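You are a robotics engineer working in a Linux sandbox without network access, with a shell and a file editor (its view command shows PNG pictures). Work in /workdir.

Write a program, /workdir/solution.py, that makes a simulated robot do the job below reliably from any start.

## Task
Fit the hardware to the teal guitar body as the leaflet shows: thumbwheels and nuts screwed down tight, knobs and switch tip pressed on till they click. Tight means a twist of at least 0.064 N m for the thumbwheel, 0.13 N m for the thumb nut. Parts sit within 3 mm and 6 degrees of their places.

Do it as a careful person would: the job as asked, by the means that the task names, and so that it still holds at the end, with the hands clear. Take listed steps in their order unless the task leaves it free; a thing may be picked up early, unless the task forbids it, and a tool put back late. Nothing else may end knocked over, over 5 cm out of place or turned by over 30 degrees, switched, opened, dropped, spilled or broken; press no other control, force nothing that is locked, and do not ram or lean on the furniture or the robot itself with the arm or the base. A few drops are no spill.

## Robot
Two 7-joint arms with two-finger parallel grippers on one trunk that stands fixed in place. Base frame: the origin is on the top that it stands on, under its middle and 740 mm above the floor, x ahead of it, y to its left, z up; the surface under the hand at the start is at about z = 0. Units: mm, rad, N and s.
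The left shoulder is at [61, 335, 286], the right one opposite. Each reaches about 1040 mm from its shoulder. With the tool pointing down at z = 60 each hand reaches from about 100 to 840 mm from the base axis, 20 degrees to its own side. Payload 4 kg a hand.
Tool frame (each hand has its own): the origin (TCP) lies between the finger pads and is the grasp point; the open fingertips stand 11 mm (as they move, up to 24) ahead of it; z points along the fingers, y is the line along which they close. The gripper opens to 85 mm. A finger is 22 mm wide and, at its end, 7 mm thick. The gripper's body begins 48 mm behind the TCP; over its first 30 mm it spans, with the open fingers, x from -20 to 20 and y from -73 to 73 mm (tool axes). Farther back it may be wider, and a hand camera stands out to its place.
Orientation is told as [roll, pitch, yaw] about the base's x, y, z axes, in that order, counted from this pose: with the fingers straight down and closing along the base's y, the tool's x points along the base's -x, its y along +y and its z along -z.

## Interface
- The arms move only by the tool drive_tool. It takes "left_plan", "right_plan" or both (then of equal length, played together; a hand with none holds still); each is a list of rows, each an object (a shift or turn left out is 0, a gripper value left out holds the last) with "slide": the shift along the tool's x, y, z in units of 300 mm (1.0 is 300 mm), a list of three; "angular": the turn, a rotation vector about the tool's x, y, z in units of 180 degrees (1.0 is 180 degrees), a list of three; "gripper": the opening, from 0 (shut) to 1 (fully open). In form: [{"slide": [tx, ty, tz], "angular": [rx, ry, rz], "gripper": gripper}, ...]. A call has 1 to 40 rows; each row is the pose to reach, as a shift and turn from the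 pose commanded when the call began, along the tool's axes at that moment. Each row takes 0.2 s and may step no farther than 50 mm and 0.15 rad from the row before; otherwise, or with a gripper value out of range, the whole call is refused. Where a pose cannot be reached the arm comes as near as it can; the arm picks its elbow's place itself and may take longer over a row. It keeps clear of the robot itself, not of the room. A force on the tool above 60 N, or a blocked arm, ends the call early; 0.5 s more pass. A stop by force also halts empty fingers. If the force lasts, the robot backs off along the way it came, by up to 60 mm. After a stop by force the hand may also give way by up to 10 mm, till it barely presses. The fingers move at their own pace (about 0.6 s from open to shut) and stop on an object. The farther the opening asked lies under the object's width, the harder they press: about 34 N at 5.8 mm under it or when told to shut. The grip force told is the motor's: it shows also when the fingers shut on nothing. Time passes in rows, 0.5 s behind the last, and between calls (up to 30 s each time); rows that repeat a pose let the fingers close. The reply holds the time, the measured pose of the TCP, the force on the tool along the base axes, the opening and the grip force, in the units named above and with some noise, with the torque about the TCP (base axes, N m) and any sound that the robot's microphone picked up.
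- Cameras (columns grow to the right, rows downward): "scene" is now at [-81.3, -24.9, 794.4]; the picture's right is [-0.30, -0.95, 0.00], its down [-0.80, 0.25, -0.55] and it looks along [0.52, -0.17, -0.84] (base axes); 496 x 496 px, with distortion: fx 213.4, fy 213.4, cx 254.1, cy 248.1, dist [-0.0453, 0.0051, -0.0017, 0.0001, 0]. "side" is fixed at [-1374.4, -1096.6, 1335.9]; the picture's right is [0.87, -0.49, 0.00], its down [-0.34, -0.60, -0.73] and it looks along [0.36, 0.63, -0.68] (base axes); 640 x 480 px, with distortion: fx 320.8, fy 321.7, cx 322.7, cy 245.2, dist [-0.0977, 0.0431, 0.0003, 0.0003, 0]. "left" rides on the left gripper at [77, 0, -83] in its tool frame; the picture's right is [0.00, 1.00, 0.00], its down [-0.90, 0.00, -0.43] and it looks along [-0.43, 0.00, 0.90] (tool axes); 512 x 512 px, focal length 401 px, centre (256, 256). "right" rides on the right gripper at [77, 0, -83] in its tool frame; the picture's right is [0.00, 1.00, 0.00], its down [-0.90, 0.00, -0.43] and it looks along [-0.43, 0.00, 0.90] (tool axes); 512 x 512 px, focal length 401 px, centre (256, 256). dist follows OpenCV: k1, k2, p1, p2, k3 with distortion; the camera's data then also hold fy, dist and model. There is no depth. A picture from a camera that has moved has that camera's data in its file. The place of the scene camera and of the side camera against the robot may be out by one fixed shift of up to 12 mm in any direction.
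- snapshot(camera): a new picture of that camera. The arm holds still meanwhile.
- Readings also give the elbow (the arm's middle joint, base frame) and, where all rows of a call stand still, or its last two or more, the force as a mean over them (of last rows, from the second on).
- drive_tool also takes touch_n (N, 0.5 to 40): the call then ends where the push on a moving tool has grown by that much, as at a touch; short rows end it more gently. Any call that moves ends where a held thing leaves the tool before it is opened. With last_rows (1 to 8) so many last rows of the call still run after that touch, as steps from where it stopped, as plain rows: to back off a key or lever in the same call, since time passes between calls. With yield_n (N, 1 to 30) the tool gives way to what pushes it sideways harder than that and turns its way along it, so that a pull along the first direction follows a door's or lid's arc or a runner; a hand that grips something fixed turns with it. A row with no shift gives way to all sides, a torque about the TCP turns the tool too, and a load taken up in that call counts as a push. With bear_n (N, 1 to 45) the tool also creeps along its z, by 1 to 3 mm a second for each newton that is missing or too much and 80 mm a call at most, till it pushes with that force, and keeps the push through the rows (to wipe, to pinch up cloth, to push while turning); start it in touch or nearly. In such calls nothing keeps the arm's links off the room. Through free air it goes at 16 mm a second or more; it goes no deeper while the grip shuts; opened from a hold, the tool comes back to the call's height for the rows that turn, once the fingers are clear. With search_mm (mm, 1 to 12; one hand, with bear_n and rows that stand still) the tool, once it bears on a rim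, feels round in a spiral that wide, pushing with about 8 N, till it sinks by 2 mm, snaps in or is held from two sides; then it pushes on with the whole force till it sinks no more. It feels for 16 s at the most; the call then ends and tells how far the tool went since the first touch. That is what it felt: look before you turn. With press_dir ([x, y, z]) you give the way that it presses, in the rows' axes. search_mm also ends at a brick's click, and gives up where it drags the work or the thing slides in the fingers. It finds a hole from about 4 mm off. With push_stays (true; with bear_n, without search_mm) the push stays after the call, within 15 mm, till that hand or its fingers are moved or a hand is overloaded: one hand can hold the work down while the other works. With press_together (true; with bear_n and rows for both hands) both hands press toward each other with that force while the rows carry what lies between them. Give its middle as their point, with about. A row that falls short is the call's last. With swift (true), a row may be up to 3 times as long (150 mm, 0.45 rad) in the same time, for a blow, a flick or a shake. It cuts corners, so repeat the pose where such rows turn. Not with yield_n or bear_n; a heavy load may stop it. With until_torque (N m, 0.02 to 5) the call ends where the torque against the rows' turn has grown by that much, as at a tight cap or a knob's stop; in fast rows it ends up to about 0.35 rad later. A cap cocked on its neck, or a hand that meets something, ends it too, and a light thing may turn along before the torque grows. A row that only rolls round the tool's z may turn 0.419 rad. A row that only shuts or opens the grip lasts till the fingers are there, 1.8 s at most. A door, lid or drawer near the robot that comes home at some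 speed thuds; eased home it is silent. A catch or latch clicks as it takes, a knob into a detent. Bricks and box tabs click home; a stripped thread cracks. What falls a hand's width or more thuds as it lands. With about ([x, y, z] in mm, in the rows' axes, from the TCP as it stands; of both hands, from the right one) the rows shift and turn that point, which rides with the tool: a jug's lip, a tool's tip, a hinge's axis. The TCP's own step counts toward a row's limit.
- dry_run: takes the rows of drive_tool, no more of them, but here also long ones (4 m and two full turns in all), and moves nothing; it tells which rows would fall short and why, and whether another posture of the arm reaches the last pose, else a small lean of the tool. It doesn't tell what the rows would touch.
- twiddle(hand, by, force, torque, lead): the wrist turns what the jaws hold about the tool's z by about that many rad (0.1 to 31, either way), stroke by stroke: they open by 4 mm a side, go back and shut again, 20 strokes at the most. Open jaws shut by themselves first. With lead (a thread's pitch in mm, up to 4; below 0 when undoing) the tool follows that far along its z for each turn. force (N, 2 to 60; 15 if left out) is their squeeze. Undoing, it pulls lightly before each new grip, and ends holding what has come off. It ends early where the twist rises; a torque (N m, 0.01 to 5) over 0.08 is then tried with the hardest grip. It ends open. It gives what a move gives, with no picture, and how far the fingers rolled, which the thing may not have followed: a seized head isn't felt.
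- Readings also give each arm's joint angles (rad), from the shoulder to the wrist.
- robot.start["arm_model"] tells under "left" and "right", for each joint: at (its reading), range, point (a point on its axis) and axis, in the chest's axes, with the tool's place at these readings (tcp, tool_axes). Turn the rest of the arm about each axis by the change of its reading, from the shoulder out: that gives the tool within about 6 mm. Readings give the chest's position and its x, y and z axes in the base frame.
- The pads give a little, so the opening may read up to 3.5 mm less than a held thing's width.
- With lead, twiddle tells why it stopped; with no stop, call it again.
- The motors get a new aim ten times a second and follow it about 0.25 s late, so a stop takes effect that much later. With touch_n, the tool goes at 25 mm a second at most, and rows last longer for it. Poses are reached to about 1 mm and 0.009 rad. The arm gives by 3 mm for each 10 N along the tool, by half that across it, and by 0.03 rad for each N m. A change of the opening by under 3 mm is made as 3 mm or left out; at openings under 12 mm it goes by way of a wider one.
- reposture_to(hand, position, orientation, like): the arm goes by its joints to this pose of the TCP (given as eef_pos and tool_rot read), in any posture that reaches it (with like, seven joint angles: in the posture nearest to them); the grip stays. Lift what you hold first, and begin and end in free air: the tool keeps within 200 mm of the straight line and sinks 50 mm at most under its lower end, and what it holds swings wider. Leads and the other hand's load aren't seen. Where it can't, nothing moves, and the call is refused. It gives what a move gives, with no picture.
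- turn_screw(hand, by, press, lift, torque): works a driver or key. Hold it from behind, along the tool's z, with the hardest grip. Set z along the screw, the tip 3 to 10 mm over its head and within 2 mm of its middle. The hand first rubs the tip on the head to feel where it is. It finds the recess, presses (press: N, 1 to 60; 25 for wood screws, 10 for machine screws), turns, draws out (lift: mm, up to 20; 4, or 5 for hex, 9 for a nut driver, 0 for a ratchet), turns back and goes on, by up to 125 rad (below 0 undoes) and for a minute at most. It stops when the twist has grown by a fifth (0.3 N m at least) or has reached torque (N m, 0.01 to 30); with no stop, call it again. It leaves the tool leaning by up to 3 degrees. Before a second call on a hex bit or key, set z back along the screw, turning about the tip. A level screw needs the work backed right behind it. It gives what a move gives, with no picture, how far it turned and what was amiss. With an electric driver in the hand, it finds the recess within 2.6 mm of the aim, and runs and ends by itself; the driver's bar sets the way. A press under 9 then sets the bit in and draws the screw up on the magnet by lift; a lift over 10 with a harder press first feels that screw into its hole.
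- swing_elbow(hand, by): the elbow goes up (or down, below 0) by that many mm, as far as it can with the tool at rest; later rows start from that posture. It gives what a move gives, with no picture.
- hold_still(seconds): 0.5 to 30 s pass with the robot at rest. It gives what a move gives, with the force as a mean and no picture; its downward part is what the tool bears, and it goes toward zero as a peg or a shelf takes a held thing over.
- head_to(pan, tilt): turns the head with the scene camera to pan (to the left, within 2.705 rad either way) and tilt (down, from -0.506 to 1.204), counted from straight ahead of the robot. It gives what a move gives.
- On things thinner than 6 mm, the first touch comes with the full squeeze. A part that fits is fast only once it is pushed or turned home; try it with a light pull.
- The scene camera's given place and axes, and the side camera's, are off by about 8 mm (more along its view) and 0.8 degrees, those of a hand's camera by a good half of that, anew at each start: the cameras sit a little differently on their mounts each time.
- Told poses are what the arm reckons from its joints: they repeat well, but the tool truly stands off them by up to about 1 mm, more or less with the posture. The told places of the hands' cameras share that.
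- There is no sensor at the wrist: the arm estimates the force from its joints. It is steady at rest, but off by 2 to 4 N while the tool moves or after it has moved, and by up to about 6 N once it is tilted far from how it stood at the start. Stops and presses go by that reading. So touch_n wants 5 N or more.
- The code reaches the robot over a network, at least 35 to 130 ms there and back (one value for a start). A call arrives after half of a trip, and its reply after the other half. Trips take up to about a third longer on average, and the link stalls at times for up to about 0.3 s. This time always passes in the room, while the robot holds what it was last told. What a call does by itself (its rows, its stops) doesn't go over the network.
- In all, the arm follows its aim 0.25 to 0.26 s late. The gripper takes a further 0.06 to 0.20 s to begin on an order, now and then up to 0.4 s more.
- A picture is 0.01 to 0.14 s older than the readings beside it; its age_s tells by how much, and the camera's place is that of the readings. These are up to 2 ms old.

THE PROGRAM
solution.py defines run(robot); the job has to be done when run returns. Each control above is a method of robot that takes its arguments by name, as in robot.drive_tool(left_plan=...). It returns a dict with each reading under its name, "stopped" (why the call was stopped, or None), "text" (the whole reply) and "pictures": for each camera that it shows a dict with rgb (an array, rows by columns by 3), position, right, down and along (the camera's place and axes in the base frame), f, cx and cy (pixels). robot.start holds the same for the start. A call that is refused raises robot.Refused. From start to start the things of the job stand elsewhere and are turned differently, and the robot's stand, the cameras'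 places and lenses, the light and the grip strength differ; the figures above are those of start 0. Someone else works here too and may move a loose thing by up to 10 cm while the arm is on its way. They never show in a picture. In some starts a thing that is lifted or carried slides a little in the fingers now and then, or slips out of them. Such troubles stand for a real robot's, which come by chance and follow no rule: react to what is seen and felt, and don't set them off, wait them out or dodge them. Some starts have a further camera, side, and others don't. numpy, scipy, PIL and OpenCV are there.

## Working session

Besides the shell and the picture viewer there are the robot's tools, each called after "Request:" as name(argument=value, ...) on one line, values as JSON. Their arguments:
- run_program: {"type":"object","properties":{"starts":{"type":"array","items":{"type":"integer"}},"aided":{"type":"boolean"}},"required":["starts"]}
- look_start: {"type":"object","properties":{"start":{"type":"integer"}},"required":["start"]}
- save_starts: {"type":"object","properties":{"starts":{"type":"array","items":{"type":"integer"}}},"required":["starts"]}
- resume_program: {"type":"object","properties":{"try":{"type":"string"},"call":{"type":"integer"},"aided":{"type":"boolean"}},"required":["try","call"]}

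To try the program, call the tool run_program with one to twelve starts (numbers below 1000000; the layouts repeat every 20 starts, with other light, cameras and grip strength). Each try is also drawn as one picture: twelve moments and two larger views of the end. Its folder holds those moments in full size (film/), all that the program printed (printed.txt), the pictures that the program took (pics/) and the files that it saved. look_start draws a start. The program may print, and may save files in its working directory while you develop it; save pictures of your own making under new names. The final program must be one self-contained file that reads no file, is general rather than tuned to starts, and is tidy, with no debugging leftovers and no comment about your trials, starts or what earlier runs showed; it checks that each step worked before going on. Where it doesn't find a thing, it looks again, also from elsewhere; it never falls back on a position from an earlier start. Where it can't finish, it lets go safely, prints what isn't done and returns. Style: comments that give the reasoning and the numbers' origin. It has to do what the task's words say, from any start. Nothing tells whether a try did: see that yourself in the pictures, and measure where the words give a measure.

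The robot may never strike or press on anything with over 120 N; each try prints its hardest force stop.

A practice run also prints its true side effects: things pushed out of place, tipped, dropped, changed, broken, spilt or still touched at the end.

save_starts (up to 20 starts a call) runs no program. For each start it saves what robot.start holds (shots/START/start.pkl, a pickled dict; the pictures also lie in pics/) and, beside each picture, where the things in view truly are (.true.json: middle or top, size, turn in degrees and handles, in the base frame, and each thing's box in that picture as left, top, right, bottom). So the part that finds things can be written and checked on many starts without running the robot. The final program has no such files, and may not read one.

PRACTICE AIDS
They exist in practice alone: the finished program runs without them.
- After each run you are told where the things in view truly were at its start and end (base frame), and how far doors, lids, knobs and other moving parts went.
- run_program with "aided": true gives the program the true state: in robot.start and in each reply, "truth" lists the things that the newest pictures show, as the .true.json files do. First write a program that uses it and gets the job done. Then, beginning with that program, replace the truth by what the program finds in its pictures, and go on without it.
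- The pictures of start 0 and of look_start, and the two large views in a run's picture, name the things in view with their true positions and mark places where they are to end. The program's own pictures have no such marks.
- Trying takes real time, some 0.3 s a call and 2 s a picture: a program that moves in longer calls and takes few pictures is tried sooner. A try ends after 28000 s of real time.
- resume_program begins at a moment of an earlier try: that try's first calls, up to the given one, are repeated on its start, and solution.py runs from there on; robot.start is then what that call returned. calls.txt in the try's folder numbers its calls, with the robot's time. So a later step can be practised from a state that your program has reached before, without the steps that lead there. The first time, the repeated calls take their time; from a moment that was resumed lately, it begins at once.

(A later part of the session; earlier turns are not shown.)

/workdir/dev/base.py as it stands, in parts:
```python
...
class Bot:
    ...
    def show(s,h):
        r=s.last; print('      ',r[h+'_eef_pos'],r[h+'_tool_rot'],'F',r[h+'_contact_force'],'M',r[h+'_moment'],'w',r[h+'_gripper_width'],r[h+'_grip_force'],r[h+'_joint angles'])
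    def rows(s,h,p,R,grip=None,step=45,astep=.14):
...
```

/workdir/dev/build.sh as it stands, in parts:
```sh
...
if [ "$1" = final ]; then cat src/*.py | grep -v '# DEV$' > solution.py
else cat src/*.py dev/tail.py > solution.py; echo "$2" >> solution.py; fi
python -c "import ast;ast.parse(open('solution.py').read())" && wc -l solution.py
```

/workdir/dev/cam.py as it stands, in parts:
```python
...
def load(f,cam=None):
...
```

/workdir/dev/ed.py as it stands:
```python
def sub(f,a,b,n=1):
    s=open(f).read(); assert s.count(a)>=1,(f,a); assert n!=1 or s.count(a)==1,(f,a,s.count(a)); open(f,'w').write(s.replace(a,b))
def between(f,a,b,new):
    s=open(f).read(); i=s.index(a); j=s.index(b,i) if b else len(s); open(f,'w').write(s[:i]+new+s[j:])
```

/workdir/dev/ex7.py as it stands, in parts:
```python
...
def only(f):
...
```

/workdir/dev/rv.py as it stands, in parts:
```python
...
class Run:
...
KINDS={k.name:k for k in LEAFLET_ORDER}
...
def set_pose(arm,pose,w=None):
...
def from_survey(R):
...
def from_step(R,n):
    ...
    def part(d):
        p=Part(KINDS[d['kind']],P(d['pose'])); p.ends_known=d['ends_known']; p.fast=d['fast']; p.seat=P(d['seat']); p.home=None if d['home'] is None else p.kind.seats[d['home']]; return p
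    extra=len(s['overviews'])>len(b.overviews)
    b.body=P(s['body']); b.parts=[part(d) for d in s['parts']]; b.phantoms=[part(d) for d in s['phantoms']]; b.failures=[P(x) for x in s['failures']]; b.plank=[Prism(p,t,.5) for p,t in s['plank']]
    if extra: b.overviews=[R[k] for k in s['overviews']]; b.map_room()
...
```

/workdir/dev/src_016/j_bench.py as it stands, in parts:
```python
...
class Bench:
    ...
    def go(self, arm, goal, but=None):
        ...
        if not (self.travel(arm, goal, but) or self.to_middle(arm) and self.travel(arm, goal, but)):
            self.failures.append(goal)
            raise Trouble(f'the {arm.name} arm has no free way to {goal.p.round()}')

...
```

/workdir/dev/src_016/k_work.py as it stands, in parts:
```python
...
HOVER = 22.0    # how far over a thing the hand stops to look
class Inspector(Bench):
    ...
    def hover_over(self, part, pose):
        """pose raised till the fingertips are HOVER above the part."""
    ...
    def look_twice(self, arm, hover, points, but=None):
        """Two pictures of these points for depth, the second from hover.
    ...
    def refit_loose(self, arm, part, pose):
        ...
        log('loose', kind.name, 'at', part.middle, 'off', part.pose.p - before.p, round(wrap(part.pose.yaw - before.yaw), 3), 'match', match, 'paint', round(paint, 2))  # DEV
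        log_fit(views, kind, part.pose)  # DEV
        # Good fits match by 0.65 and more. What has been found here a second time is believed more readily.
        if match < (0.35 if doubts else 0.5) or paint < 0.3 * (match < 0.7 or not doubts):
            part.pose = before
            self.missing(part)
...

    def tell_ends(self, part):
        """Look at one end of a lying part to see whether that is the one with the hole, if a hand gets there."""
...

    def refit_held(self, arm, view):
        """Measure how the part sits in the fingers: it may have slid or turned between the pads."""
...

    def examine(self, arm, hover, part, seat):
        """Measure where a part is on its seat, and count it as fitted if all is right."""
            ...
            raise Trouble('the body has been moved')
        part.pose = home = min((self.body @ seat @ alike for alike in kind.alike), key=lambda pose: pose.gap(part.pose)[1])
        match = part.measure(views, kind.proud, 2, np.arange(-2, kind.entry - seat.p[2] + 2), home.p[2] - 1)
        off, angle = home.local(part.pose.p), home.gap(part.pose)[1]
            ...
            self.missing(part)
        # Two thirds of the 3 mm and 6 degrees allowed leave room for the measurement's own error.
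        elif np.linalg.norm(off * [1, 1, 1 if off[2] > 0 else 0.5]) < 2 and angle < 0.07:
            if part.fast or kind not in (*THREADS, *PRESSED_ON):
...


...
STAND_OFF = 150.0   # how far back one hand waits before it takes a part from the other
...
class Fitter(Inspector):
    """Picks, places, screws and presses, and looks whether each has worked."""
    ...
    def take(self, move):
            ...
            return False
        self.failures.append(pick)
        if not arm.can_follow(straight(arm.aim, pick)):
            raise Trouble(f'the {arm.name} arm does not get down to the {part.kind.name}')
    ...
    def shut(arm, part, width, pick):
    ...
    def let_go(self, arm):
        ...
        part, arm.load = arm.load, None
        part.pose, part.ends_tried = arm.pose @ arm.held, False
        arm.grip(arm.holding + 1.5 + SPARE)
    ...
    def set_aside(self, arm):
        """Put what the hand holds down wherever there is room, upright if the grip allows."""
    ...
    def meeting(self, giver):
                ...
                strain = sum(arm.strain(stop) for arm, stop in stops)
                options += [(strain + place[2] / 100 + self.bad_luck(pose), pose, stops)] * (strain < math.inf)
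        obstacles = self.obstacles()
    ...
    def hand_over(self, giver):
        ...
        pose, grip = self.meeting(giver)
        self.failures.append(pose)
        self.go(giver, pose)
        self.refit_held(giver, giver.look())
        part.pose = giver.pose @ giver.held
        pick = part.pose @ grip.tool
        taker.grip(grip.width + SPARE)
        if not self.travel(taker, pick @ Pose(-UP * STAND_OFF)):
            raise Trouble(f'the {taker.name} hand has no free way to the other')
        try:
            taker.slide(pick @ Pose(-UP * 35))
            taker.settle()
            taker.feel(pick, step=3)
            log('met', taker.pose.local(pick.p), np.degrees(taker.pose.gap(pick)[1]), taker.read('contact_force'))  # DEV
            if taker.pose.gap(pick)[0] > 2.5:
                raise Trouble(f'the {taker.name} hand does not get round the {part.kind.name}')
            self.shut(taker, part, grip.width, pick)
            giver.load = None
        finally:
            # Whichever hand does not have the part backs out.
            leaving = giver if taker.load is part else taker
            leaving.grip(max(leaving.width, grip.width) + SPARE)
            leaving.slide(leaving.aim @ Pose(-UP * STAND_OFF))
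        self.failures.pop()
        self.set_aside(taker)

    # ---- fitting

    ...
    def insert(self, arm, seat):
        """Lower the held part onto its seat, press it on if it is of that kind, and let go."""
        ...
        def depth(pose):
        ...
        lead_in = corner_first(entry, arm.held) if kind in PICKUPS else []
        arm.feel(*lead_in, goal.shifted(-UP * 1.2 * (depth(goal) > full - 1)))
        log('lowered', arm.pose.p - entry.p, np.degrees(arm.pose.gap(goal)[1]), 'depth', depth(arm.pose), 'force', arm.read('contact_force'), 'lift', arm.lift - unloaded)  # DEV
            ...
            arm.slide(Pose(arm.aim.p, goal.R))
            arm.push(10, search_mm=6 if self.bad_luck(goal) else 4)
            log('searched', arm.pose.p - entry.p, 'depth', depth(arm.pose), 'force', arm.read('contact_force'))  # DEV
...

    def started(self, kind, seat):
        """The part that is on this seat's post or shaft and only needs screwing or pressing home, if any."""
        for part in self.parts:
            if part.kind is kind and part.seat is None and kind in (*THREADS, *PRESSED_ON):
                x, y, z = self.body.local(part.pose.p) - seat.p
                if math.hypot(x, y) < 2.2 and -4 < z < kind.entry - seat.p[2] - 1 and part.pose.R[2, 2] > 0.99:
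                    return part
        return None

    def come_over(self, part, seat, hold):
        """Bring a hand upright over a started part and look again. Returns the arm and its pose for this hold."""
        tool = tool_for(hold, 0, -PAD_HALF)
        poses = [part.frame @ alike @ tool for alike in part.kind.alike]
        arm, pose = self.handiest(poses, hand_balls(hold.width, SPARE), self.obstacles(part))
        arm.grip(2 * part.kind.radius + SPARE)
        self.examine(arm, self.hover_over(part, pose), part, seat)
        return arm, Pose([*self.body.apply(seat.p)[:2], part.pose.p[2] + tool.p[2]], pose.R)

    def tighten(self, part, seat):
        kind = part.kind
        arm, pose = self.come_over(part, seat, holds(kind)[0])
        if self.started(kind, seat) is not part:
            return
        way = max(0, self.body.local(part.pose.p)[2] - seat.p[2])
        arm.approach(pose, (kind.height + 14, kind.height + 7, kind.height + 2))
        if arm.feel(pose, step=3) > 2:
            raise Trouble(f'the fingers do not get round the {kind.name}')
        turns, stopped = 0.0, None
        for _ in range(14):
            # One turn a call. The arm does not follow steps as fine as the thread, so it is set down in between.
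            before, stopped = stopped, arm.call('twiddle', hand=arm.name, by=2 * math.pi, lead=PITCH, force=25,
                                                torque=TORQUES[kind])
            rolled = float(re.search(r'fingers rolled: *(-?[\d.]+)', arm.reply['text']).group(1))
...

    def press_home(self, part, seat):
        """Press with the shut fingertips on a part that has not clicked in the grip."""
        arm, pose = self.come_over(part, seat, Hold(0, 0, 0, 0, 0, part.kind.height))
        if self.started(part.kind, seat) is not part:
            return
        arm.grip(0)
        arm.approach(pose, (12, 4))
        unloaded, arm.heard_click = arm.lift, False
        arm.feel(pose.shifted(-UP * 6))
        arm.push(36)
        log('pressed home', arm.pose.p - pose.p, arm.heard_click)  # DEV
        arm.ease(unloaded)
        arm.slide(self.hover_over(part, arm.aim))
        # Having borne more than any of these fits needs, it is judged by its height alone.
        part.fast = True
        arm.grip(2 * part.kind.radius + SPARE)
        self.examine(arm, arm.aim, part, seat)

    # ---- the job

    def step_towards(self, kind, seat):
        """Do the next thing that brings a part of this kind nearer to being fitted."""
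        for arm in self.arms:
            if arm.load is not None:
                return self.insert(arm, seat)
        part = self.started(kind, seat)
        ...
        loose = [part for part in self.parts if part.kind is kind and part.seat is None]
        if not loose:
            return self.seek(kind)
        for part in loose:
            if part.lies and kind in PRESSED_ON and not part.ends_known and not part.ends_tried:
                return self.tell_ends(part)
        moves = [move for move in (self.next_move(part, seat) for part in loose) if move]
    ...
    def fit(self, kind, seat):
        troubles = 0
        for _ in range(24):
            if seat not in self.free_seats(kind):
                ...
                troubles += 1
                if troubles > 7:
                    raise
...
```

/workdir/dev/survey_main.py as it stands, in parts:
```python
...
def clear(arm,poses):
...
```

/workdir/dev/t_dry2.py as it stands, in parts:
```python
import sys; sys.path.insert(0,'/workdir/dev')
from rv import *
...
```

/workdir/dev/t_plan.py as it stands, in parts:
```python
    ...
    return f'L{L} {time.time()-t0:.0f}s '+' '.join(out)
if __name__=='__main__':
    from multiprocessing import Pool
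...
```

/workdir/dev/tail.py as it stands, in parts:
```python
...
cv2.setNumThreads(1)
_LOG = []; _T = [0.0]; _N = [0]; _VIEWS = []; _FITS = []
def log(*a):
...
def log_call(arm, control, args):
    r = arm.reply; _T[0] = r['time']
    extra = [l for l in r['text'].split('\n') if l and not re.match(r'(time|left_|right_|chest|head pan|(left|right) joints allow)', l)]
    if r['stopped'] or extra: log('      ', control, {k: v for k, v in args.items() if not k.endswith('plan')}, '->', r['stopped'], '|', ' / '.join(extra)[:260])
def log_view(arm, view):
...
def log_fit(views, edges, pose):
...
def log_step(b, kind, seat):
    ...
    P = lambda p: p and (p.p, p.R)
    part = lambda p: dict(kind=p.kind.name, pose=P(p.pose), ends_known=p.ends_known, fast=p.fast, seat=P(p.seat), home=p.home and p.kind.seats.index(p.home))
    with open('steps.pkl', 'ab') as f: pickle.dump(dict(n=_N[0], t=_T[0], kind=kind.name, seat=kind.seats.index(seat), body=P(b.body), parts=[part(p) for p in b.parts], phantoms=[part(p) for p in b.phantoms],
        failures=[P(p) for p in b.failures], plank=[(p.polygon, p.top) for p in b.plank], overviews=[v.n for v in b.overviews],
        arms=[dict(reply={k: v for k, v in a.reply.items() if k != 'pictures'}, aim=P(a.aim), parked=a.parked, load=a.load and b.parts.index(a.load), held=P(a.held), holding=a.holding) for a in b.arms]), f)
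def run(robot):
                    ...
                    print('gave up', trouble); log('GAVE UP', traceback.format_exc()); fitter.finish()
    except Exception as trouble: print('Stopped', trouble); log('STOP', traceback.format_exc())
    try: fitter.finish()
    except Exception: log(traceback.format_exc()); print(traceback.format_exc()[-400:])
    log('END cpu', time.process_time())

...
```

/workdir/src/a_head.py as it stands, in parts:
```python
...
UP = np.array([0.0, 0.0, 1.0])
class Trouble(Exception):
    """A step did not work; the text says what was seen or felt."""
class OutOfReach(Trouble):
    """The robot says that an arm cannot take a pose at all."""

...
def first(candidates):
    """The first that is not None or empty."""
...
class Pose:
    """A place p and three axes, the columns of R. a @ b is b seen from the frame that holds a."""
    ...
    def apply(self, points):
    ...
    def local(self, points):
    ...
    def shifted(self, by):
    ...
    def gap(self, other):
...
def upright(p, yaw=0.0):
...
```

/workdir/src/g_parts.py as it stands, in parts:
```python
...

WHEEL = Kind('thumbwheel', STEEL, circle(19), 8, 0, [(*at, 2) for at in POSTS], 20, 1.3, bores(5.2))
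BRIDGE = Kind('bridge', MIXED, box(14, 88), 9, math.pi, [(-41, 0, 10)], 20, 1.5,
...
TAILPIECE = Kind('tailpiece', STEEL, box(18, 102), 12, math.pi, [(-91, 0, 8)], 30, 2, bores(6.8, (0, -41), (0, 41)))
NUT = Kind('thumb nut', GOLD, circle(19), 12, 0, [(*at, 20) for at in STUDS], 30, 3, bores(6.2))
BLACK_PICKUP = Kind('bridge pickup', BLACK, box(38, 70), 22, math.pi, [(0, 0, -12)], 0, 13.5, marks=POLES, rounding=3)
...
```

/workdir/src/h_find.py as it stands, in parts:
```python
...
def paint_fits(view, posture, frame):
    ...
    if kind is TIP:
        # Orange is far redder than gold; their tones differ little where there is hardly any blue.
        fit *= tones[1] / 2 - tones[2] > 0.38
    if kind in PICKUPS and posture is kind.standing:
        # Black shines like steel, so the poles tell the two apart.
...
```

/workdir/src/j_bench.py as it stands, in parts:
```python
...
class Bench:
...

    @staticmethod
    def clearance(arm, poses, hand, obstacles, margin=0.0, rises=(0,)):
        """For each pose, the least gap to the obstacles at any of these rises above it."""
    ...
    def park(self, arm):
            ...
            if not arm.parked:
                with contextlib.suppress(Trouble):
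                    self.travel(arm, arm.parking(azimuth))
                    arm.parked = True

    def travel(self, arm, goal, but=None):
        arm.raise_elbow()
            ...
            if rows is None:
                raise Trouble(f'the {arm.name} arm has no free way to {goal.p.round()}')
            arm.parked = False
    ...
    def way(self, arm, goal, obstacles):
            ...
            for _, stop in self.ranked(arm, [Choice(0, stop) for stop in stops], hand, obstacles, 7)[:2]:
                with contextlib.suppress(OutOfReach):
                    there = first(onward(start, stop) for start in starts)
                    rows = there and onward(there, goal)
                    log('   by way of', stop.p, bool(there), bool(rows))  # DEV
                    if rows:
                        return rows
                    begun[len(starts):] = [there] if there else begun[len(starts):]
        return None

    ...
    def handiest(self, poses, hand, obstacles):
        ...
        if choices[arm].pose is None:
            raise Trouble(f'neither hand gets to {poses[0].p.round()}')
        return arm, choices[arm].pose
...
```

```bash
cd /workdir; cat > /tmp/e3.py <<'EOF'
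import sys; sys.path.insert(0,'/workdir/dev')
from ed import *
B='src/j_bench.py'
sub(B,"                    begun[len(starts):] = [there] if there else begun[len(starts):]\n","                    begun += [there] if there else []\n")
sub(B,'''                with contextlib.suppress(Trouble):
                    self.travel(arm, arm.parking(azimuth))''','''                with contextlib.suppress(OutOfReach):
                    self.travel(arm, arm.parking(azimuth))''')
sub(B,"raise Trouble(f'the {arm.name} arm has no free way to","raise OutOfReach(f'the {arm.name} arm has no free way to")
sub(B,'''            with contextlib.suppress(Trouble):
                self.go(arm, pose)
                return [arm.look()]
            arm.check_load()
''','''            with contextlib.suppress(OutOfReach):
                self.go(arm, pose)
                return [arm.look()]
''')
sub(B,"raise Trouble(f'neither hand gets to","raise OutOfReach(f'neither hand gets to")
sub('src/a_head.py','"""The robot says that an arm cannot take a pose at all."""','"""An arm cannot get to a pose; nothing has moved."""')
K='src/k_work.py'
between(K,'        self.failures.append(pick)\n','    @staticmethod\n    def shut','''        with self.attempt(arm, pick):
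            if not arm.can_follow(straight(arm.aim, pick)):
                raise OutOfReach(f'the {arm.name} arm does not get down to the {part.kind.name}')
            above = self.hover_over(part, pick).p[2] - HOVER - pick.p[2]
            arm.approach(pick, (above + 11, above + 3))
            unloaded = arm.lift
            short = arm.feel(pick, step=3)
            log('down', round(short, 2), arm.pose.p - pick.p, 'lift', arm.lift)  # DEV
            if short > 2:
                raise Trouble(f'the fingers met something {short:.0f} mm above the grip on the {part.kind.name}')
            arm.grip(move.width + 4)
            if part.kind.rest and pick.apply(hand_balls(move.width)[:, :3])[:, 2].min() > part.frame.p[2]:
                # A thin part that lies flat is held only by fingertips that slide along the ground.
                arm.feel(pick.shifted(-UP * 3.5), step=1)
                log('floor', arm.pose.p - pick.p, arm.lift - unloaded)  # DEV
                arm.ease(unloaded)
            self.shut(arm, part, move.width, pick)
        arm.slide(arm.aim.shifted(UP * 36))
        return True

''')
sub(K,"part.pose, part.ends_tried = arm.pose @ arm.held, False","part.pose, part.ends_tried, part.tries = arm.pose @ arm.held, False, 0")
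sub(K,"self.bad_luck(pose), pose, stops)","self.bad_luck(giver, pose), pose, stops)")
between(K,"        self.failures.append(pose)\n        self.go(giver, pose)","    # ---- fitting",'''        self.go(giver, pose)
        self.refit_held(giver, giver.look())
        part.pose = giver.pose @ giver.held
        pick = part.pose @ grip.tool
        taker.grip(grip.width + SPARE)
        with self.attempt(giver, pose):
            self.travel(taker, pick @ Pose(-UP * STAND_OFF))
            try:
                taker.slide(pick @ Pose(-UP * 35))
                taker.settle()
                taker.feel(pick, step=3)
                log('met', taker.pose.local(pick.p), np.degrees(taker.pose.gap(pick)[1]), taker.read('contact_force'))  # DEV
                if taker.pose.gap(pick)[0] > 2.5:
                    raise Trouble(f'the {taker.name} hand does not get round the {part.kind.name}')
                self.shut(taker, part, grip.width, pick)
                giver.load = None
            finally:
                # Whichever hand does not have the part backs out.
                leaving = giver if taker.load is part else taker
                leaving.grip(max(leaving.width, grip.width) + SPARE)
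                leaving.slide(leaving.aim @ Pose(-UP * STAND_OFF))
        self.set_aside(taker)

''')
sub(K,"arm.feel(*lead_in, goal.shifted(-UP * 1.2 * (depth(goal) > full - 1)))","arm.feel(*lead_in, goal.shifted(-UP * 1.2))")
sub(K,"search_mm=6 if self.bad_luck(goal) else 4","search_mm=6 if self.bad_luck(arm, goal) else 4")
sub(K,"            self.failures.append(goal)\n","            self.failures.append((arm, goal))\n")
sub(K,'''        # Two thirds of the 3 mm and 6 degrees allowed leave room for the measurement's own error.
        elif np.linalg.norm(off * [1, 1, 1 if off[2] > 0 else 0.5]) < 2 and angle < 0.07:''','''        # Of the 3 mm and 6 degrees allowed, 0.6 mm and 2 degrees are left for the measurement's own error.
        elif np.linalg.norm(off * [1, 1, off[2] > 0]) < 2.4 and angle < 0.07:''')
between(K,'    def started(self','        way = max(0,','''    def started(self, kind, seat):
        """The part that is on this seat's guide and only needs screwing or pressing home, if any."""
        for part in self.parts:
            # What does not go home in two tries is taken off again, unless it is screwed fast.
            if part.kind is kind and part.seat is None and (part.tries < 2 or part.fast and kind in THREADS):
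                home = self.home_for(part, seat)
                (x, y, z), angle = home.local(part.pose.p), home.gap(part.pose)[1]
                if math.hypot(x, y) < 2.5 + kind.radius / 30 and z < kind.entry - seat.p[2] - 1 and angle < 0.25:
                    return part
        return None

    def come_over(self, part, seat, poses, width):
        """Bring a hand over a started part and look again. Returns the arm and the best of these poses."""
        before = part.pose.p
        try:
            arm, pose = self.handiest(poses, hand_balls(width, SPARE), self.obstacles(part))
        except OutOfReach:
            part.tries += 1
            raise
        arm.grip(2 * part.kind.radius + SPARE)
        self.examine(arm, self.hover_over(part, pose), part, seat)
        return arm, pose.shifted(part.pose.p - before)

    def tighten(self, part, seat):
        kind, hold = part.kind, holds(part.kind)[0]
        poses = [upright(part.pose.p) @ alike @ tool_for(hold, 0, -PAD_HALF) for alike in kind.alike]
        arm, pose = self.come_over(part, seat, poses, hold.width)
        if self.started(kind, seat) is not part:
            return
        part.tries += 1
        pose.p[:2] = self.body.apply(seat.p)[:2]
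''')
between(K,'    def press_home(self',"    # ---- the job",'''    def press_home(self, part, seat):
        """Press with the shut fingertips: hard on a part that has not clicked, lightly on one that hangs."""
        kind, clicks = part.kind, part.kind in PRESSED_ON
        spots = part.pose.apply(lifted(kind.outline * (0 if clicks else 0.85), kind.height))
        spots = spots[np.argsort(-spots[:, 2])[:1 if clicks else 2]]
        poses = [tool_for(Hold(0, heading, 0, *spot), lean, 0 if lean else -PAD_HALF) for spot in spots
                 for heading in np.arange(12) * math.pi / 6 for lean in (0, 0.15, 0.3)]
        arm, pose = self.come_over(part, seat, poses, 0)
        if self.started(kind, seat) is not part:
            return
        part.tries += 1
        arm.grip(0)
        arm.approach(pose, (12, 4))
        unloaded = arm.lift
        arm.feel(pose.shifted(-UP * 6))
        arm.push(36 if clicks else 8)
        log('pressed home', arm.pose.p - pose.p, arm.heard_click)  # DEV
        arm.ease(unloaded)
        arm.slide(self.hover_over(part, arm.aim))
        # Having borne more than any push fit needs, it is judged by its height alone.
        part.fast = clicks
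        arm.grip(2 * kind.radius + SPARE)
        self.examine(arm, arm.aim, part, seat)

''')
sub(K,'''        part.pose = home = min((self.body @ seat @ alike for alike in kind.alike), key=lambda pose: pose.gap(part.pose)[1])
''','''        part.pose = home = self.home_for(part, seat)
''')
sub(K,'''    def examine(self, arm''','''    def home_for(self, part, seat):
        """Of the poses on the seat that look alike, the one that is nearest to the part's."""
        return min((self.body @ seat @ alike for alike in part.kind.alike), key=lambda pose: pose.gap(part.pose)[1])

    def examine(self, arm''')
sub(K,'''        if not loose:
            return self.seek(kind)
''','''        if not loose:
            return self.seek(kind)
        # One that lies on the body may be in the way of the other.
        loose = [part for part in loose if part.middle[2] > BODY_TOP - 10] or loose
''')
sub(K,"for _ in range(24):","for _ in range(36):")
sub(K,"if troubles > 7:","if troubles > 11:")
sub('dev/tail.py',"failures=[P(p) for p in b.failures]","failures=[(b.arms.index(a), P(p)) for a, p in b.failures]")
sub('dev/rv.py',"b.failures=[P(x) for x in s['failures']]","b.failures=[(b.arms[x[0]],P(x[1])) for x in s['failures'] if isinstance(x[0],int)]")
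sub('dev/rv.py',"p.fast=d['fast'];","p.fast=d['fast']; p.tries=d.get('tries',0);")
sub('dev/tail.py',"fast=p.fast,","fast=p.fast, tries=p.tries,")
sub('dev/tail.py',"    r = arm.reply; _T[0] = r['time']\n","    r = arm.reply; _T[0] = r['time']\n    if _T[0] > globals().get('CUT', 4800) and not _CUT: _CUT.append(1); raise Cut('time is up')\n")
sub('dev/tail.py',"_LOG = [];","class Cut(BaseException): pass\n_CUT = []; _LOG = [];")
sub('dev/tail.py',"    except Exception as trouble: print('Stopped'","    except (Exception, Cut) as trouble: print('Stopped'")
sub('dev/tail.py',"log('END cpu', time.process_time())","import resource; log('END cpu', time.process_time(), 'MB', resource.getrusage(0).ru_maxrss // 1024)")
sub('dev/tail.py',"|(left|right) joints allow)'","|stops so far|(left|right) joints allow)'")
EOF
python /tmp/e3.py; dev/build.sh dev ""
cat > dev/t_cal2.py <<'EOF'
import sys; sys.path.insert(0,'/workdir/dev')
from rv import *
import re
for d in sorted(glob.glob('/workdir/runs/01[67]_*')):
    R=Run(os.path.basename(d)); L=open(d+'/log.txt').read().split('\n')
    b0=[l for l in L if 'body from above' in l][1]
    nums=[float(x) for x in re.findall(r'-?\d+\.?\d*',b0.split('above')[1])]
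    body=upright(nums[1:4],nums[4]); out=''
    prev=max(n for n in R.meta if R.meta[n]['grey'] is None)
    for l in [l for l in L if 'calibrated' in l]:
        n=int(re.search(r'#(\d+)',l).group(1)); V=[R[k].remount(np.zeros(6)) for k in range(prev+1,n+1) if not R.meta[k]['tool'][0][2]==305][-8:]; prev=n
        t=time.time(); m,b,sh=calibrate(V,body); k=int('right' in l)
        out+=' | %s dm %s z %.1f (was %s) sh %.2f'%(l.split()[3][0],(m-R.state['mounts'][k])[:3].round(1),b.p[2],re.findall(r'\[[^\]]*\]',l)[2].strip('[]').split()[-1],sh); body=b
    print(os.path.basename(d),out,flush=True)
EOF
python dev/t_cal2.py
```

```text
2475 solution.py
016_start20  | r dm [-0. -0.  0.] z 46.5 (was 46.52) sh 0.96 | l dm [0. 0. 0.] z 46.5 (was 46.56) sh 0.95
016_start21  | r dm [-0.  0.  0.] z 45.8 (was 45.76) sh 0.95 | l dm [ 0.  0. -0.] z 45.6 (was 45.65) sh 0.93
016_start22  | r dm [0. 0. 0.] z 45.8 (was 45.8) sh 0.95 | l dm [-0.  0.  0.] z 46.2 (was 46.17) sh 0.97
016_start27  | r dm [ 0.  0. -0.] z 46.1 (was 46.08) sh 0.96 | l dm [-0.1 -0.2 -5.2] z 44.5 (was 39.24) sh 0.97
016_start29  | r dm [-0. -0. -0.] z 45.7 (was 45.68) sh 0.95 | l dm [-0.  0. -0.] z 45.8 (was 45.78) sh 0.96
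016_start30  | r dm [-0. -0.  0.] z 45.6 (was 45.64) sh 0.96 | l dm [-0.  0. -0.] z 45.9 (was 45.9) sh 0.95
016_start31  | r dm [-0. -0. -0.] z 45.6 (was 45.59) sh 0.96 | l dm [-0.  0.  0.] z 45.7 (was 45.73) sh 0.97
016_start32  | r dm [ 0. -0.  0.] z 46.6 (was 46.59) sh 0.93 | l dm [ 0. -0. -0.] z 46.5 (was 46.48) sh 0.93
016_start33  | r dm [-0. -0.  0.] z 45.5 (was 45.47) sh 0.95 | l dm [-0. -0. -0.] z 45.7 (was 45.66) sh 0.96
016_start34  | r dm [-0.  0. -0.] z 45.3 (was 45.31) sh 0.96 | l dm [-0. -0.  0.] z 46.1 (was 46.06) sh 0.97
016_start37  | r dm [0. 0. 0.] z 46.2 (was 46.18) sh 0.96 | l dm [ 0. -0. -0.] z 45.7 (was 45.74) sh 0.95
016_start39  | r dm [-0. -0.  0.] z 46.6 (was 46.58) sh 0.92 | l dm [ 0. -0.  0.] z 46.0 (was 46.04) sh 0.93
017_start20  | r dm [ 0. -0.  0.] z 46.7 (was 46.73) sh 0.96 | l dm [0. 0. 0.] z 46.5 (was 46.51) sh 0.96
017_start21  | r dm [-0. -0.  0.] z 45.8 (was 45.86) sh 0.95 | l dm [-0.  0. -0.] z 45.6 (was 45.57) sh 0.95
017_start23  | r dm [0. 0. 0.] z 46.0 (was 45.99) sh 0.95 | l dm [ 0. -0. -0.] z 45.4 (was 45.42) sh 0.97
017_start25  | r dm [ 0. -0.  0.] z 46.1 (was 46.12) sh 0.94 | l dm [-0. -0.  0.] z 45.6 (was 45.57) sh 0.95
017_start26  | r dm [-0.  0. -0.] z 45.7 (was 45.69) sh 0.95 | l dm [ 0. -0. -0.] z 45.7 (was 45.73) sh 0.96
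017_start30  | r dm [ 0. -0.  0.] z 46.1 (was 46.14) sh 0.96 | l dm [ 0.  0. -0.] z 45.6 (was 45.59) sh 0.96
017_start32  | r dm [-0. -0.  0.] z 46.3 (was 46.28) sh 0.95 | l dm [ 0. -0.  0.] z 46.1 (was 46.1) sh 0.92
017_start33  | r dm [ 0.  0. -0.] z 46.2 (was 46.16) sh 0.94 | l dm [-0. -0. -0.] z 45.6 (was 45.59) sh 0.96
017_start35  | r dm [-0.1 -0.  -0. ] z 46.0 (was 46.01) sh 0.96 | l dm [-0. -0. -0.] z 45.8 (was 45.76) sh 0.95
017_start36  | r dm [ 0. -0. -0.] z 45.8 (was 45.81) sh 0.97 | l dm [ 0.  0. -0.] z 45.5 (was 45.53) sh 0.89
017_start37  | r dm [-0.  0.  0.] z 46.0 (was 46.03) sh 0.96 | l dm [-0.  0.  0.] z 46.2 (was 46.22) sh 0.95
017_start39  | r dm [ 0.  -0.1  0. ] z 46.4 (was 46.41) sh 0.93 | l dm [0. 0. 0.] z 46.3 (was 46.25) sh 0.95
```

```bash
cd /workdir; cat > /tmp/e4.py <<'EOF'
import sys; sys.path.insert(0,'/workdir/dev')
from ed import *
between('src/f_body.py','    def scene(values):\n        edges = RECESS','def mat_colour','''    def scene(x):
        edges = RECESS_EDGES.moved(nudged(body, x[6:]))
        return [(view.remount(x[:6]), edges) for view in views]

    # An arm that reaches the body in few ways cannot tell its height from the camera's, so that is held tightly.
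    body, spread = Pose([*body.p[:2], BODY_TOP], body.R), [6, 6, 8, 0.012, 0.012, 0.012, 10, 10, 0.15, 0, 0, 0.05]
    x, shown, found = fit_edges(scene, spread, (25, 25, 20, 16, 12, 8, 6, 4, 3, 2), wood_to_teal)
    return x[:6], nudged(body, x[6:]), found.sum() / max(shown.sum(), 1)


''')
EOF
python /tmp/e4.py; python dev/t_cal2.py | head -8
cat > dev/t_twin.py <<'EOF'
import sys; sys.path.insert(0,'/workdir/dev')
from rv import *
for d in sorted(glob.glob('/workdir/runs/01[67]_*')):
    R=Run(os.path.basename(d)); seen=[]
    for ns,p,Rm,name in R.fits:
        if name not in ('thumbwheel','thumb nut') or len(ns)<2 or p[2]>20: continue
        if any(np.linalg.norm(p-q)<8 for q in seen): continue
        seen.append(p); V=[R[n] for n in ns]; out=''
        floor=2 if p[2]>1 else 0
        for kind in (WHEEL,NUT):
            part=Part(kind,upright([*p[:2],1]))
            fr,m=locate(V,kind.edges,part.pose,[1,1,1,0,0,0],x=span(3),y=span(3),z=span(1))
            out+=' | %s z %.1f m %.2f paint %s'%(kind.name[-3:],fr.p[2],m.mean(),np.round([paint_fits(v,kind.standing,fr) for v in V],1))
        tones=[v.tones(np.median(v.colours(v.project(fr.apply(kind.standing.face))),0)) for v in V]
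        print(os.path.basename(d)[-7:],name[-3:],'z %.1f'%p[2],out,np.round(tones,1).tolist() if 0 else ' '.join('%.1f'%t[1] for t in tones))
EOF
python dev/t_twin.py
```

```text
016_start20  | r dm [-0.  -0.1  0.1] z 46.4 (was 46.52) sh 0.96 | l dm [-0.  -0.1  0.1] z 46.5 (was 46.56) sh 0.95
016_start21  | r dm [-0.  0. -0.] z 45.8 (was 45.76) sh 0.95 | l dm [ 0.   0.  -0.1] z 45.7 (was 45.65) sh 0.93
016_start22  | r dm [ 0.  0. -0.] z 45.8 (was 45.8) sh 0.95 | l dm [-0. -0.  0.] z 46.2 (was 46.17) sh 0.97
016_start27  | r dm [ 0. -0.  0.] z 46.1 (was 46.08) sh 0.96 | l dm [-0.1 -0.3 -6.7] z 46.0 (was 39.24) sh 0.97
016_start29  | r dm [ 0.  0. -0.] z 45.7 (was 45.68) sh 0.95 | l dm [ 0.  0. -0.] z 45.8 (was 45.78) sh 0.96
016_start30  | r dm [ 0.   0.1 -0.2] z 45.8 (was 45.64) sh 0.96 | l dm [ 0.  0. -0.] z 45.9 (was 45.9) sh 0.95
016_start31  | r dm [-0.   0.  -0.1] z 45.7 (was 45.59) sh 0.96 | l dm [-0.  0. -0.] z 45.8 (was 45.73) sh 0.97
016_start32  | r dm [ 0.  -0.2  0.2] z 46.3 (was 46.59) sh 0.93 | l dm [-0.  -0.1  0.1] z 46.4 (was 46.48) sh 0.93
start20 eel z 3.4  | eel z 2.5 m 0.46 paint [1. 1.] | nut z -0.7 m 0.41 paint [0. 0.] 0.0 0.0
start20 eel z 2.3  | eel z 2.3 m 0.90 paint [1. 1.] | nut z -1.8 m 0.79 paint [0. 0.] 0.0 0.1
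start20 eel z 3.0  | eel z 2.9 m 0.85 paint [1. 1.] | nut z -0.9 m 0.72 paint [0. 0.] -0.0 0.0
start20 nut z 1.9  | eel z 5.4 m 0.81 paint [0. 0.] | nut z 2.0 m 0.92 paint [1. 1.] 1.2 1.4
start20 nut z 2.6  | eel z 6.1 m 0.78 paint [0. 0.] | nut z 2.7 m 0.92 paint [1. 1.] 1.4 1.4
start21 eel z 1.0  | eel z 1.0 m 0.80 paint [1. 1.] | nut z -3.0 m 0.74 paint [0. 0.] 0.0 0.0
start21 eel z 2.3  | eel z 2.2 m 0.83 paint [1. 1.] | nut z -1.6 m 0.76 paint [0. 0.] 0.0 0.0
start21 nut z 0.7  | eel z 2.4 m 0.71 paint [0. 0.] | nut z 0.6 m 0.83 paint [1. 1.] 1.3 1.3
start21 nut z -0.9  | eel z 3.0 m 0.78 paint [0.8 0. ] | nut z -0.9 m 0.91 paint [0.8 1. ] 0.3 1.3
start22 eel z 2.4  | eel z 2.4 m 0.85 paint [1. 1.] | nut z -1.7 m 0.76 paint [0.  0.8] 0.0 0.1
start22 eel z 1.8  | eel z 1.8 m 0.84 paint [1. 1.] | nut z -1.7 m 0.70 paint [0. 0.] -0.0 -0.0
start27 eel z 2.0  | eel z -4.0 m 0.90 paint [1. 1.] | nut z -3.2 m 0.59 paint [0. 0.] 0.0 0.1
start27 eel z 2.0  | eel z -3.9 m 0.83 paint [1. 1.] | nut z -3.3 m 0.55 paint [0. 0.] 0.0 0.1
start27 eel z 2.3  | eel z 2.3 m 0.88 paint [1. 1.] | nut z -1.6 m 0.77 paint [0. 0.] 0.0 0.0
start27 nut z 2.0  | eel z 1.1 m 0.79 paint [0. 0.] | nut z -2.9 m 0.91 paint [1. 1.] 1.4 1.5
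start27 nut z 2.1  | eel z 0.9 m 0.09 paint [0.1 1. ] | nut z 1.5 m 0.08 paint [0. 0.] 0.0 0.0
start27 nut z 2.6  | eel z 6.2 m 0.82 paint [0. 0.] | nut z 2.5 m 0.92 paint [1. 1.] 1.4 1.4
start29 eel z 1.6  | eel z 1.7 m 0.86 paint [1. 1.] | nut z -2.3 m 0.71 paint [0. 0.] 0.0 0.0
start29 eel z 1.4  | eel z 1.5 m 0.78 paint [1. 0.] | nut z -1.1 m 0.69 paint [0. 0.] 0.0 0.0
start29 nut z 1.4  | eel z 5.2 m 0.75 paint [0. 0.] | nut z 1.4 m 0.91 paint [1. 1.] 1.4 1.3
start29 nut z 2.2  | eel z 6.4 m 0.79 paint [0. 0.] | nut z 2.2 m 0.88 paint [1. 1.] 1.4 1.4
start29 nut z -0.3  | eel z 3.8 m 0.80 paint [0. 0.] | nut z -0.3 m 0.92 paint [1. 1.] 1.3 1.4
start30 eel z 1.7  | eel z 1.7 m 0.86 paint [1. 1.] | nut z -2.2 m 0.74 paint [0. 0.] 0.0 -0.0
start30 eel z 0.6  | eel z 0.6 m 0.83 paint [1. 1.] | nut z -3.3 m 0.81 paint [0. 0.] 0.0 0.1
start30 nut z -0.8  | eel z 3.2 m 0.71 paint [0. 0.] | nut z -0.6 m 0.89 paint [1. 1.] 1.3 1.5
start31 eel z 3.6  | eel z 3.7 m 0.71 paint [0. 0.] | nut z -0.2 m 0.86 paint [1. 1.] 1.3 0.7
start31 eel z 0.2  | eel z 0.5 m 0.82 paint [1. 1.] | nut z -2.7 m 0.71 paint [0. 0.] 0.1 0.1
start31 eel z -0.3  | eel z -0.4 m 0.82 paint [1. 1.] | nut z -3.7 m 0.68 paint [0. 0.] 0.0 0.0
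start31 eel z 11.4  | eel z 1.3 m 0.20 paint [1.  0.1] | nut z 1.2 m 0.20 paint [0. 0.] 0.2 0.4
start31 eel z 16.0  | eel z 1.8 m 0.13 paint [1. 1.] | nut z 0.7 m 0.18 paint [0. 0.] 0.1 0.1
start31 eel z 19.3  | eel z 2.8 m 0.24 paint [1. 1.] | nut z 1.5 m 0.33 paint [0. 0.] 0.1 0.1
start31 eel z 11.5  | eel z 2.1 m 0.00 paint [1. 1.] | nut z 0.6 m 0.05 paint [0. 0.] 0.2 0.3
start31 eel z 9.6  | eel z 2.2 m 0.18 paint [1. 1.] | nut z 2.7 m 0.19 paint [0. 0.] 0.1 0.1
start31 nut z 0.9  | eel z 4.4 m 0.77 paint [0. 0.] | nut z 0.8 m 0.90 paint [1. 1.] 1.3 1.4
start32 eel z 2.2  | eel z 2.2 m 0.84 paint [1. 1.] | nut z -1.9 m 0.78 paint [0. 0.] 0.0 0.1
start32 eel z 0.1  | eel z -0.0 m 0.83 paint [1.  0.5] | nut z -3.4 m 0.71 paint [0. 0.] 0.1 0.0
start32 nut z 2.1  | eel z 5.9 m 0.76 paint [0. 0.] | nut z 2.2 m 0.90 paint [1. 1.] 1.3 1.5
start32 nut z 2.4  | eel z 6.2 m 0.76 paint [0. 0.] | nut z 2.5 m 0.90 paint [1. 1.] 1.3 1.3
start33 eel z -0.9  | eel z -0.8 m 0.82 paint [1. 1.] | nut z -1.5 m 0.58 paint [0. 0.] 0.1 0.0
start33 eel z -0.6  | eel z 1.1 m 0.78 paint [1. 1.] | nut z -1.9 m 0.72 paint [0.8 0. ] 0.0 0.0
start33 nut z -1.0  | eel z 2.8 m 0.75 paint [0.8 0. ] | nut z -0.9 m 0.90 paint [0.8 1. ] 0.4 1.3
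start33 nut z 1.1  | eel z 4.8 m 0.75 paint [0. 0.] | nut z 1.1 m 0.91 paint [1. 1.] 1.5 1.4
start34 eel z 1.8  | eel z 1.8 m 0.87 paint [1. 1.] | nut z -2.4 m 0.75 paint [0. 0.] 0.0 0.0
start34 eel z 3.1  | eel z 2.0 m 0.43 paint [1. 0.] | nut z 1.2 m 0.36 paint [0. 0.] 0.0 0.5
start34 eel z 1.4  | eel z 1.6 m 0.77 paint [1. 1.] | nut z -2.4 m 0.75 paint [0. 0.] -0.0 0.0
start34 nut z 1.1  | eel z 4.8 m 0.79 paint [0. 0.] | nut z 1.1 m 0.91 paint [1. 1.] 1.3 1.3
start34 nut z -0.6  | eel z 3.1 m 0.73 paint [0. 0.] | nut z -0.6 m 0.89 paint [1. 1.] 1.2 1.3
start37 eel z 1.0  | eel z 0.8 m 0.80 paint [0.7 1. ] | nut z -2.3 m 0.70 paint [0. 0.] 0.0 0.0
start37 eel z -0.3  | eel z -0.2 m 0.83 paint [1. 1.] | nut z -3.6 m 0.72 paint [0. 0.] 0.0 0.1
start37 nut z 2.1  | eel z 5.8 m 0.80 paint [0.  0.8] | nut z 2.1 m 0.92 paint [1.  0.8] 1.4 0.5
start37 nut z 1.8  | eel z 5.4 m 0.81 paint [0. 0.] | nut z 1.8 m 0.92 paint [1. 1.] 1.3 1.4
start39 eel z -0.6  | eel z -0.6 m 0.87 paint [1. 1.] | nut z -4.4 m 0.73 paint [0. 0.] -0.0 0.0
start39 eel z 2.1  | eel z 2.2 m 0.82 paint [0.9 1. ] | nut z -1.4 m 0.69 paint [0.  0.8] -0.0 0.0
start39 nut z 2.5  | eel z 5.6 m 0.75 paint [0. 0.] | nut z 2.4 m 0.88 paint [1. 1.] 1.3 1.4
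start39 nut z 1.8  | eel z 5.5 m 0.79 paint [0. 0.] | nut z 1.8 m 0.92 paint [1. 1.] 1.3 1.2
start20 eel z 3.1  | eel z 2.6 m 0.75 paint [1. 1.] | nut z -1.3 m 0.72 paint [0.8 0. ] -0.0 0.0
start21 eel z 2.4  | eel z 2.4 m 0.85 paint [1.  0.1] | nut z -1.4 m 0.74 paint [0. 0.] 0.0 0.0
start23 eel z 2.0  | eel z 2.0 m 0.83 paint [1. 1.] | nut z -2.0 m 0.72 paint [0. 0.] 0.0 0.0
start25 eel z 2.3  | eel z 2.4 m 0.85 paint [1. 0.] | nut z -1.4 m 0.81 paint [0. 0.] 0.0 0.0
start26 eel z 0.7  | eel z -0.2 m 0.59 paint [1. 1.] | nut z -0.4 m 0.40 paint [0. 0.] 0.0 0.1
start30 eel z 1.9  | eel z 1.8 m 0.88 paint [1. 1.] | nut z -2.1 m 0.77 paint [0. 0.] 0.0 0.0
start32 eel z -0.5  | eel z -0.6 m 0.81 paint [0.7 0.5] | nut z -3.5 m 0.65 paint [0. 0.] 0.1 0.0
start33 eel z -0.6  | eel z 0.7 m 0.76 paint [1.  0.1] | nut z -3.2 m 0.68 paint [0. 0.] 0.0 0.0
start35 eel z 1.8  | eel z 1.7 m 0.80 paint [1. 1.] | nut z -2.4 m 0.69 paint [0. 0.] 0.0 0.0
start35 eel z 2.0  | eel z 1.0 m 0.16 paint [1.  0.9] | nut z -0.3 m 0.18 paint [0. 0.] -0.0 0.0
start36 eel z -1.1  | eel z -1.0 m 0.80 paint [1.  0.5] | nut z -3.3 m 0.70 paint [0. 0.] 0.0 0.0
start39 eel z -0.2  | eel z -0.2 m 0.80 paint [1. 0.] | nut z -3.8 m 0.76 paint [0.8 0. ] -0.0 0.0Traceback (most recent call last):
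  File "/workdir/dev/t_cal2.py", line 14, in <module>
    print(os.path.basename(d),out,flush=True)
    ~~~~~^^^^^^^^^^^^^^^^^^^^^^^^^^^^^^^^^^^^
BrokenPipeError: [Errno 32] Broken pipe
Exception ignored on flushing sys.stdout:
BrokenPipeError: [Errno 32] Broken pipe
```

```bash
cd /workdir; cat > /tmp/e5.py <<'EOF'
import sys; sys.path.insert(0,'/workdir/dev')
from ed import *
K='src/k_work.py'
sub(K,'''        log_fit(views, kind, part.pose)  # DEV
        # Good fits''','''        log_fit(views, kind, part.pose)  # DEV
        if match > 0.5 and part.stands and self.mistaken(part, views):
            return None
        # Good fits''')
sub(K,'''    def tell_ends(self''','''    def mistaken(self, part, views):
        """Whether it has the colours of the kind with the same outline, which glare hides from afar."""
        def paint(kind):
            return np.mean([paint_fits(view, kind.standing, part.frame) for view in views])

        twin = first(kind for kind in LEAFLET_ORDER if kind is not part.kind and kind.radius == part.kind.radius)
        if twin is None or paint(twin) < paint(part.kind) + 0.3 or not self.free_seats(twin):
            return False
        log('mistaken', part.kind.name, paint(part.kind), paint(twin))  # DEV
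        # If that makes one too many of that kind, the others are in doubt and will be looked for anew.
        if sum(other.kind is twin for other in self.parts) == len(twin.seats):
            self.parts = [other for other in self.parts if other.kind is not twin or other.seat is not None]
        part.kind = twin
        self.ground(part)
        return True

    def tell_ends(self''')
sub('src/h_find.py','''        # Orange is far redder than gold; their tones differ little where there is hardly any blue.
        fit *= tones[1] / 2 - tones[2] > 0.38
''','''        # Orange has 0.3 to 0.6 more red than green, gold under 0.25; where there is hardly any blue, only that tells.
        fit *= np.clip((tones[1] / 2 - tones[2] - 0.22) / 0.13, 0, 1)
''')
EOF
python /tmp/e5.py
cat > dev/t_twin2.py <<'EOF'
import sys; sys.path.insert(0,'/workdir/dev')
from rv import *
res=collections.defaultdict(list); rg=collections.defaultdict(list)
for d in sorted(glob.glob('/workdir/runs/01[4567]_*')):
    R=Run(os.path.basename(d))
    for ns,p,Rm,name in R.fits:
        if name not in KINDS: continue
        kind=KINDS[name]; twin=first(k for k in LEAFLET_ORDER if k is not kind and k.radius==kind.radius)
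        if len(ns)<2 or p[2]>20 or not (twin or kind is TIP): continue
        try: V=[R[n] for n in ns]
        except Exception: continue
        part=Part(kind,Pose(p,Rm))
        if locate(V,kind.edges,part.pose,[0]*6)[1].mean()<.5: continue
        if kind in (TIP,NUT):
            for v in V:
                t=v.tones(np.median(v.colours(v.project(part.frame.apply(part.posture.face))),0)); rg[name].append(round(float(t[1]/2-t[2]),2))
        if twin and part.stands:
            a,b=[np.mean([paint_fits(v,k.standing,part.frame) for v in V]) for k in (kind,twin)]
            res[name].append(round(float(b-a),1))
            if b>a-.1: print(d[-11:],name,ns,a,b)
for k,v in res.items(): print(k,sorted(collections.Counter(v).items()))
for k,v in rg.items(): print(k,np.percentile(v,[0,5,25,50,75,95,100]))
EOF
python dev/t_twin2.py
```

```text
/015_start2 neck pickup [34, 35] 0.5 0.5
016_start31 thumbwheel [34, 35] 5.167503870968488e-37 1.0
016_start31 thumbwheel [113, 114] 3.3516415315014155e-55 1.0
016_start31 thumbwheel [298, 299] 1.2945833406355797e-40 1.0
016_start31 thumbwheel [300, 301] 0.4 1.0
bridge pickup [(-1.0, 21)]
neck pickup [(-1.0, 24), (0.0, 1)]
tone knob [(-1.0, 35)]
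thumbwheel [(-1.0, 34), (-0.9, 1), (-0.7, 2), (-0.6, 13), (-0.5, 8), (-0.4, 1), (-0.1, 1), (0.6, 1), (1.0, 3)]
thumb nut [(-1.0, 18), (-0.9, 1), (-0.5, 2)]
volume knob [(-1.0, 9), (-0.9, 2), (-0.5, 1)]
switch tip [0.38 0.39 0.51 0.55 0.57 0.59 0.66]
thumb nut [0.   0.05 0.25 0.27 0.3  0.31 0.32]
```

```bash
cd /workdir; python - <<'EOF'
import sys; sys.path.insert(0,'/workdir/dev')
from ed import *
sub('src/h_find.py','''        # Orange has 0.3 to 0.6 more red than green, gold under 0.25; where there is hardly any blue, only that tells.
        fit *= np.clip((tones[1] / 2 - tones[2] - 0.22) / 0.13, 0, 1)
''','''        # Where there is hardly any blue, only red over green tells orange (0.31 to 0.66) from gold (up to 0.32).
        fit *= np.clip((tones[1] / 2 - tones[2] - 0.25) / 0.1, 0, 1)
''')
EOF
cat > dev/sim.py <<'EOF'
"""Offline job: planning and travel only."""
import sys; sys.path.insert(0,'/workdir/dev')
import rv, ds
from rv import *
LAY={0:'017_start20',1:'017_start21',2:'016_start22',3:'017_start23',5:'017_start25',6:'017_start26',7:'016_start27',9:'016_start29',10:'017_start30',11:'016_start31',12:'017_start32',13:'017_start33',14:'016_start34',15:'017_start35',16:'017_start36',17:'017_start37',19:'017_start39'}
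if os.path.exists('/workdir/dev/lay.json'): LAY.update({int(k):v for k,v in json.load(open('/workdir/dev/lay.json')).items()})
OUT=[]
def logger(*a): OUT.append(' '.join(str(round(float(x),2)) if isinstance(x,(float,np.floating)) else str(x) for x in a))
class Dummy:
    def __init__(s,arm): s.tool=arm.pose; s.camera=arm.pose@HAND_CAMERA
def fake(b,strict=8):
    b.truth={}
    for a in b.arms:
        def can_follow(rows,a=a):
            o=b.other(a); g=b.clearance(a,rows,a.hand(),o.rods(o.pose,o.read('elbow'))[:2]+COLUMNS[:1]*(a.name=='right')+COLUMNS[1:]*(a.name=='left'))
            if g[-1]<strict: logger('REFUSED goal',g[-1]); raise OutOfReach('goal')
            if g.min()<min(strict,g[0]-.5): logger('refused way',g.min()); return False
            return True
        def drive(rows,opening=None,a=a,**o):
            if opening==0 and getattr(b,'expect',None): opening=b.expect-1
            set_pose(a,rows[-1],opening if opening is None else min(opening,85)); a.rows=getattr(a,'rows',0)+len(rows)
            if 'bear_n' in o: a.heard_click=True
        def call(control,a=a,**k): a.reply['text']='fingers rolled: 0'; return 'torque'
        a.can_follow=can_follow; a.drive=drive; a.call=call; a.look=lambda a=a:Dummy(a); a.reply[a.name+'_contact_force']=[0,0,0]
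    def shut(arm,part,width,pick): b.expect=width; Fitter.shut(arm,part,width,pick); b.expect=None
    def refit_loose(arm,part,pose): return b.look_twice(arm,b.hover_over(part,pose),part.pose.apply(part.kind.corners),part)[-1]
    def tell_ends(part): 
        part.shows_hole=lambda v,z:z==0; Fitter.tell_ends(b,part)
    def look_round(part): raise Stop('no move')
    b.shut=shut; b.refit_loose=refit_loose; b.refit_held=lambda *a:None; b.refit_body=lambda *a:True; b.tell_ends=tell_ends; b.look_round=look_round
    return b
class Stop(Exception): pass
def setup():
    ds.log=logger; Part.measure=lambda *a:np.ones(2); ds.log_fit=lambda *a:None; ds.print=lambda *a:None
def summary():
    s=''
    for l in OUT:
        w=l.split()
        if w[0]=='move':
            i=w.index('cost'); s+=' %s%s%s'%(w[i-1][0],w[i+1][:3],'/%s'%w[i+5] if float(w[i+5]) else '')
        elif w[0]=='TROUBLE': s+=' [%s]'%l[8:60]
        elif 'by way of' in l: s+=' via'
        elif 'no view' in l: s+=' nv'
        elif w[0] in('REFUSED','refused'): s+=w[0][0]
    OUT.clear(); return s
def job(L):
    b=from_survey(Run(LAY[L])); setup(); fake(b); out=''; t0=time.process_time()
    b.plank=[]; ps=b.parts; b.parts=[]; b.origins=[]; b.adopt([(1,p) for p in ps],0); OUT.clear()
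    for kind in LEAFLET_ORDER:
        for seat in kind.seats:
            t=time.process_time()
            if not [p for p in b.parts if p.kind is kind and p.seat is None]: res=' absent'
            else:
                try: b.fit(kind,seat); res=''
                except (Trouble,Stop) as e: res=' FAILED %s'%e
            s=summary()+res; t=time.process_time()-t
            if seat in b.free_seats(kind):
                p=first(p for p in b.parts if p.kind is kind and p.seat is None) or Part(kind,None)
                if p.pose is None: b.parts.append(p)
                else: s+=str(p.middle.round())
                p.pose=b.body@seat; p.home=p.seat=seat
                for a in b.arms: a.load=None; set_pose(a,a.parking())
            if len(s)>5 or t>8 or float(s[2:5])>1.5: out+='\n    %s:%s (%.0fs)'%(kind.name,s,t)
    return 'L%d cpu %.0f rows %d'%(L,time.process_time()-t0,sum(a.rows for a in b.arms))+out
if __name__=='__main__':
    from multiprocessing import Pool
    for r in Pool(2,maxtasksperchild=1).imap(job,[int(a) for a in sys.argv[1:]] or sorted(LAY)): print(r,flush=True)
EOF
time python dev/sim.py 0 1
```

```text
L0 cpu 17 rows 2631
    neck pickup: r1.0/-0.3 (0s)
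    pickup ring: r1.9 (1s)
    pickup ring: r1.8 (0s)
    pickguard: r2.8 (1s)
    switch tip: r0.1 r1.8/1.08 r1.1 (9s)
    tone knob: r1.3/-0.3 (0s)
L1 cpu 20 rows 2871
    thumbwheel: r1.1/0.15 (0s)
    bridge pickup: r2.3/-0.45 r0.4 (1s)
    neck pickup: r0.8/-0.15 (0s)
    pickup ring: r1.8 (1s)
    pickup ring: r2.1/-0.15 (0s)
    pickguard: r2.2 (1s)
    switch ring: r2.1 (0s)
    switch tip: l0.7 r1.4/1.08 l1.7 (12s)
real	0m24.901s
user	0m43.060s
sys	0m1.325s
```

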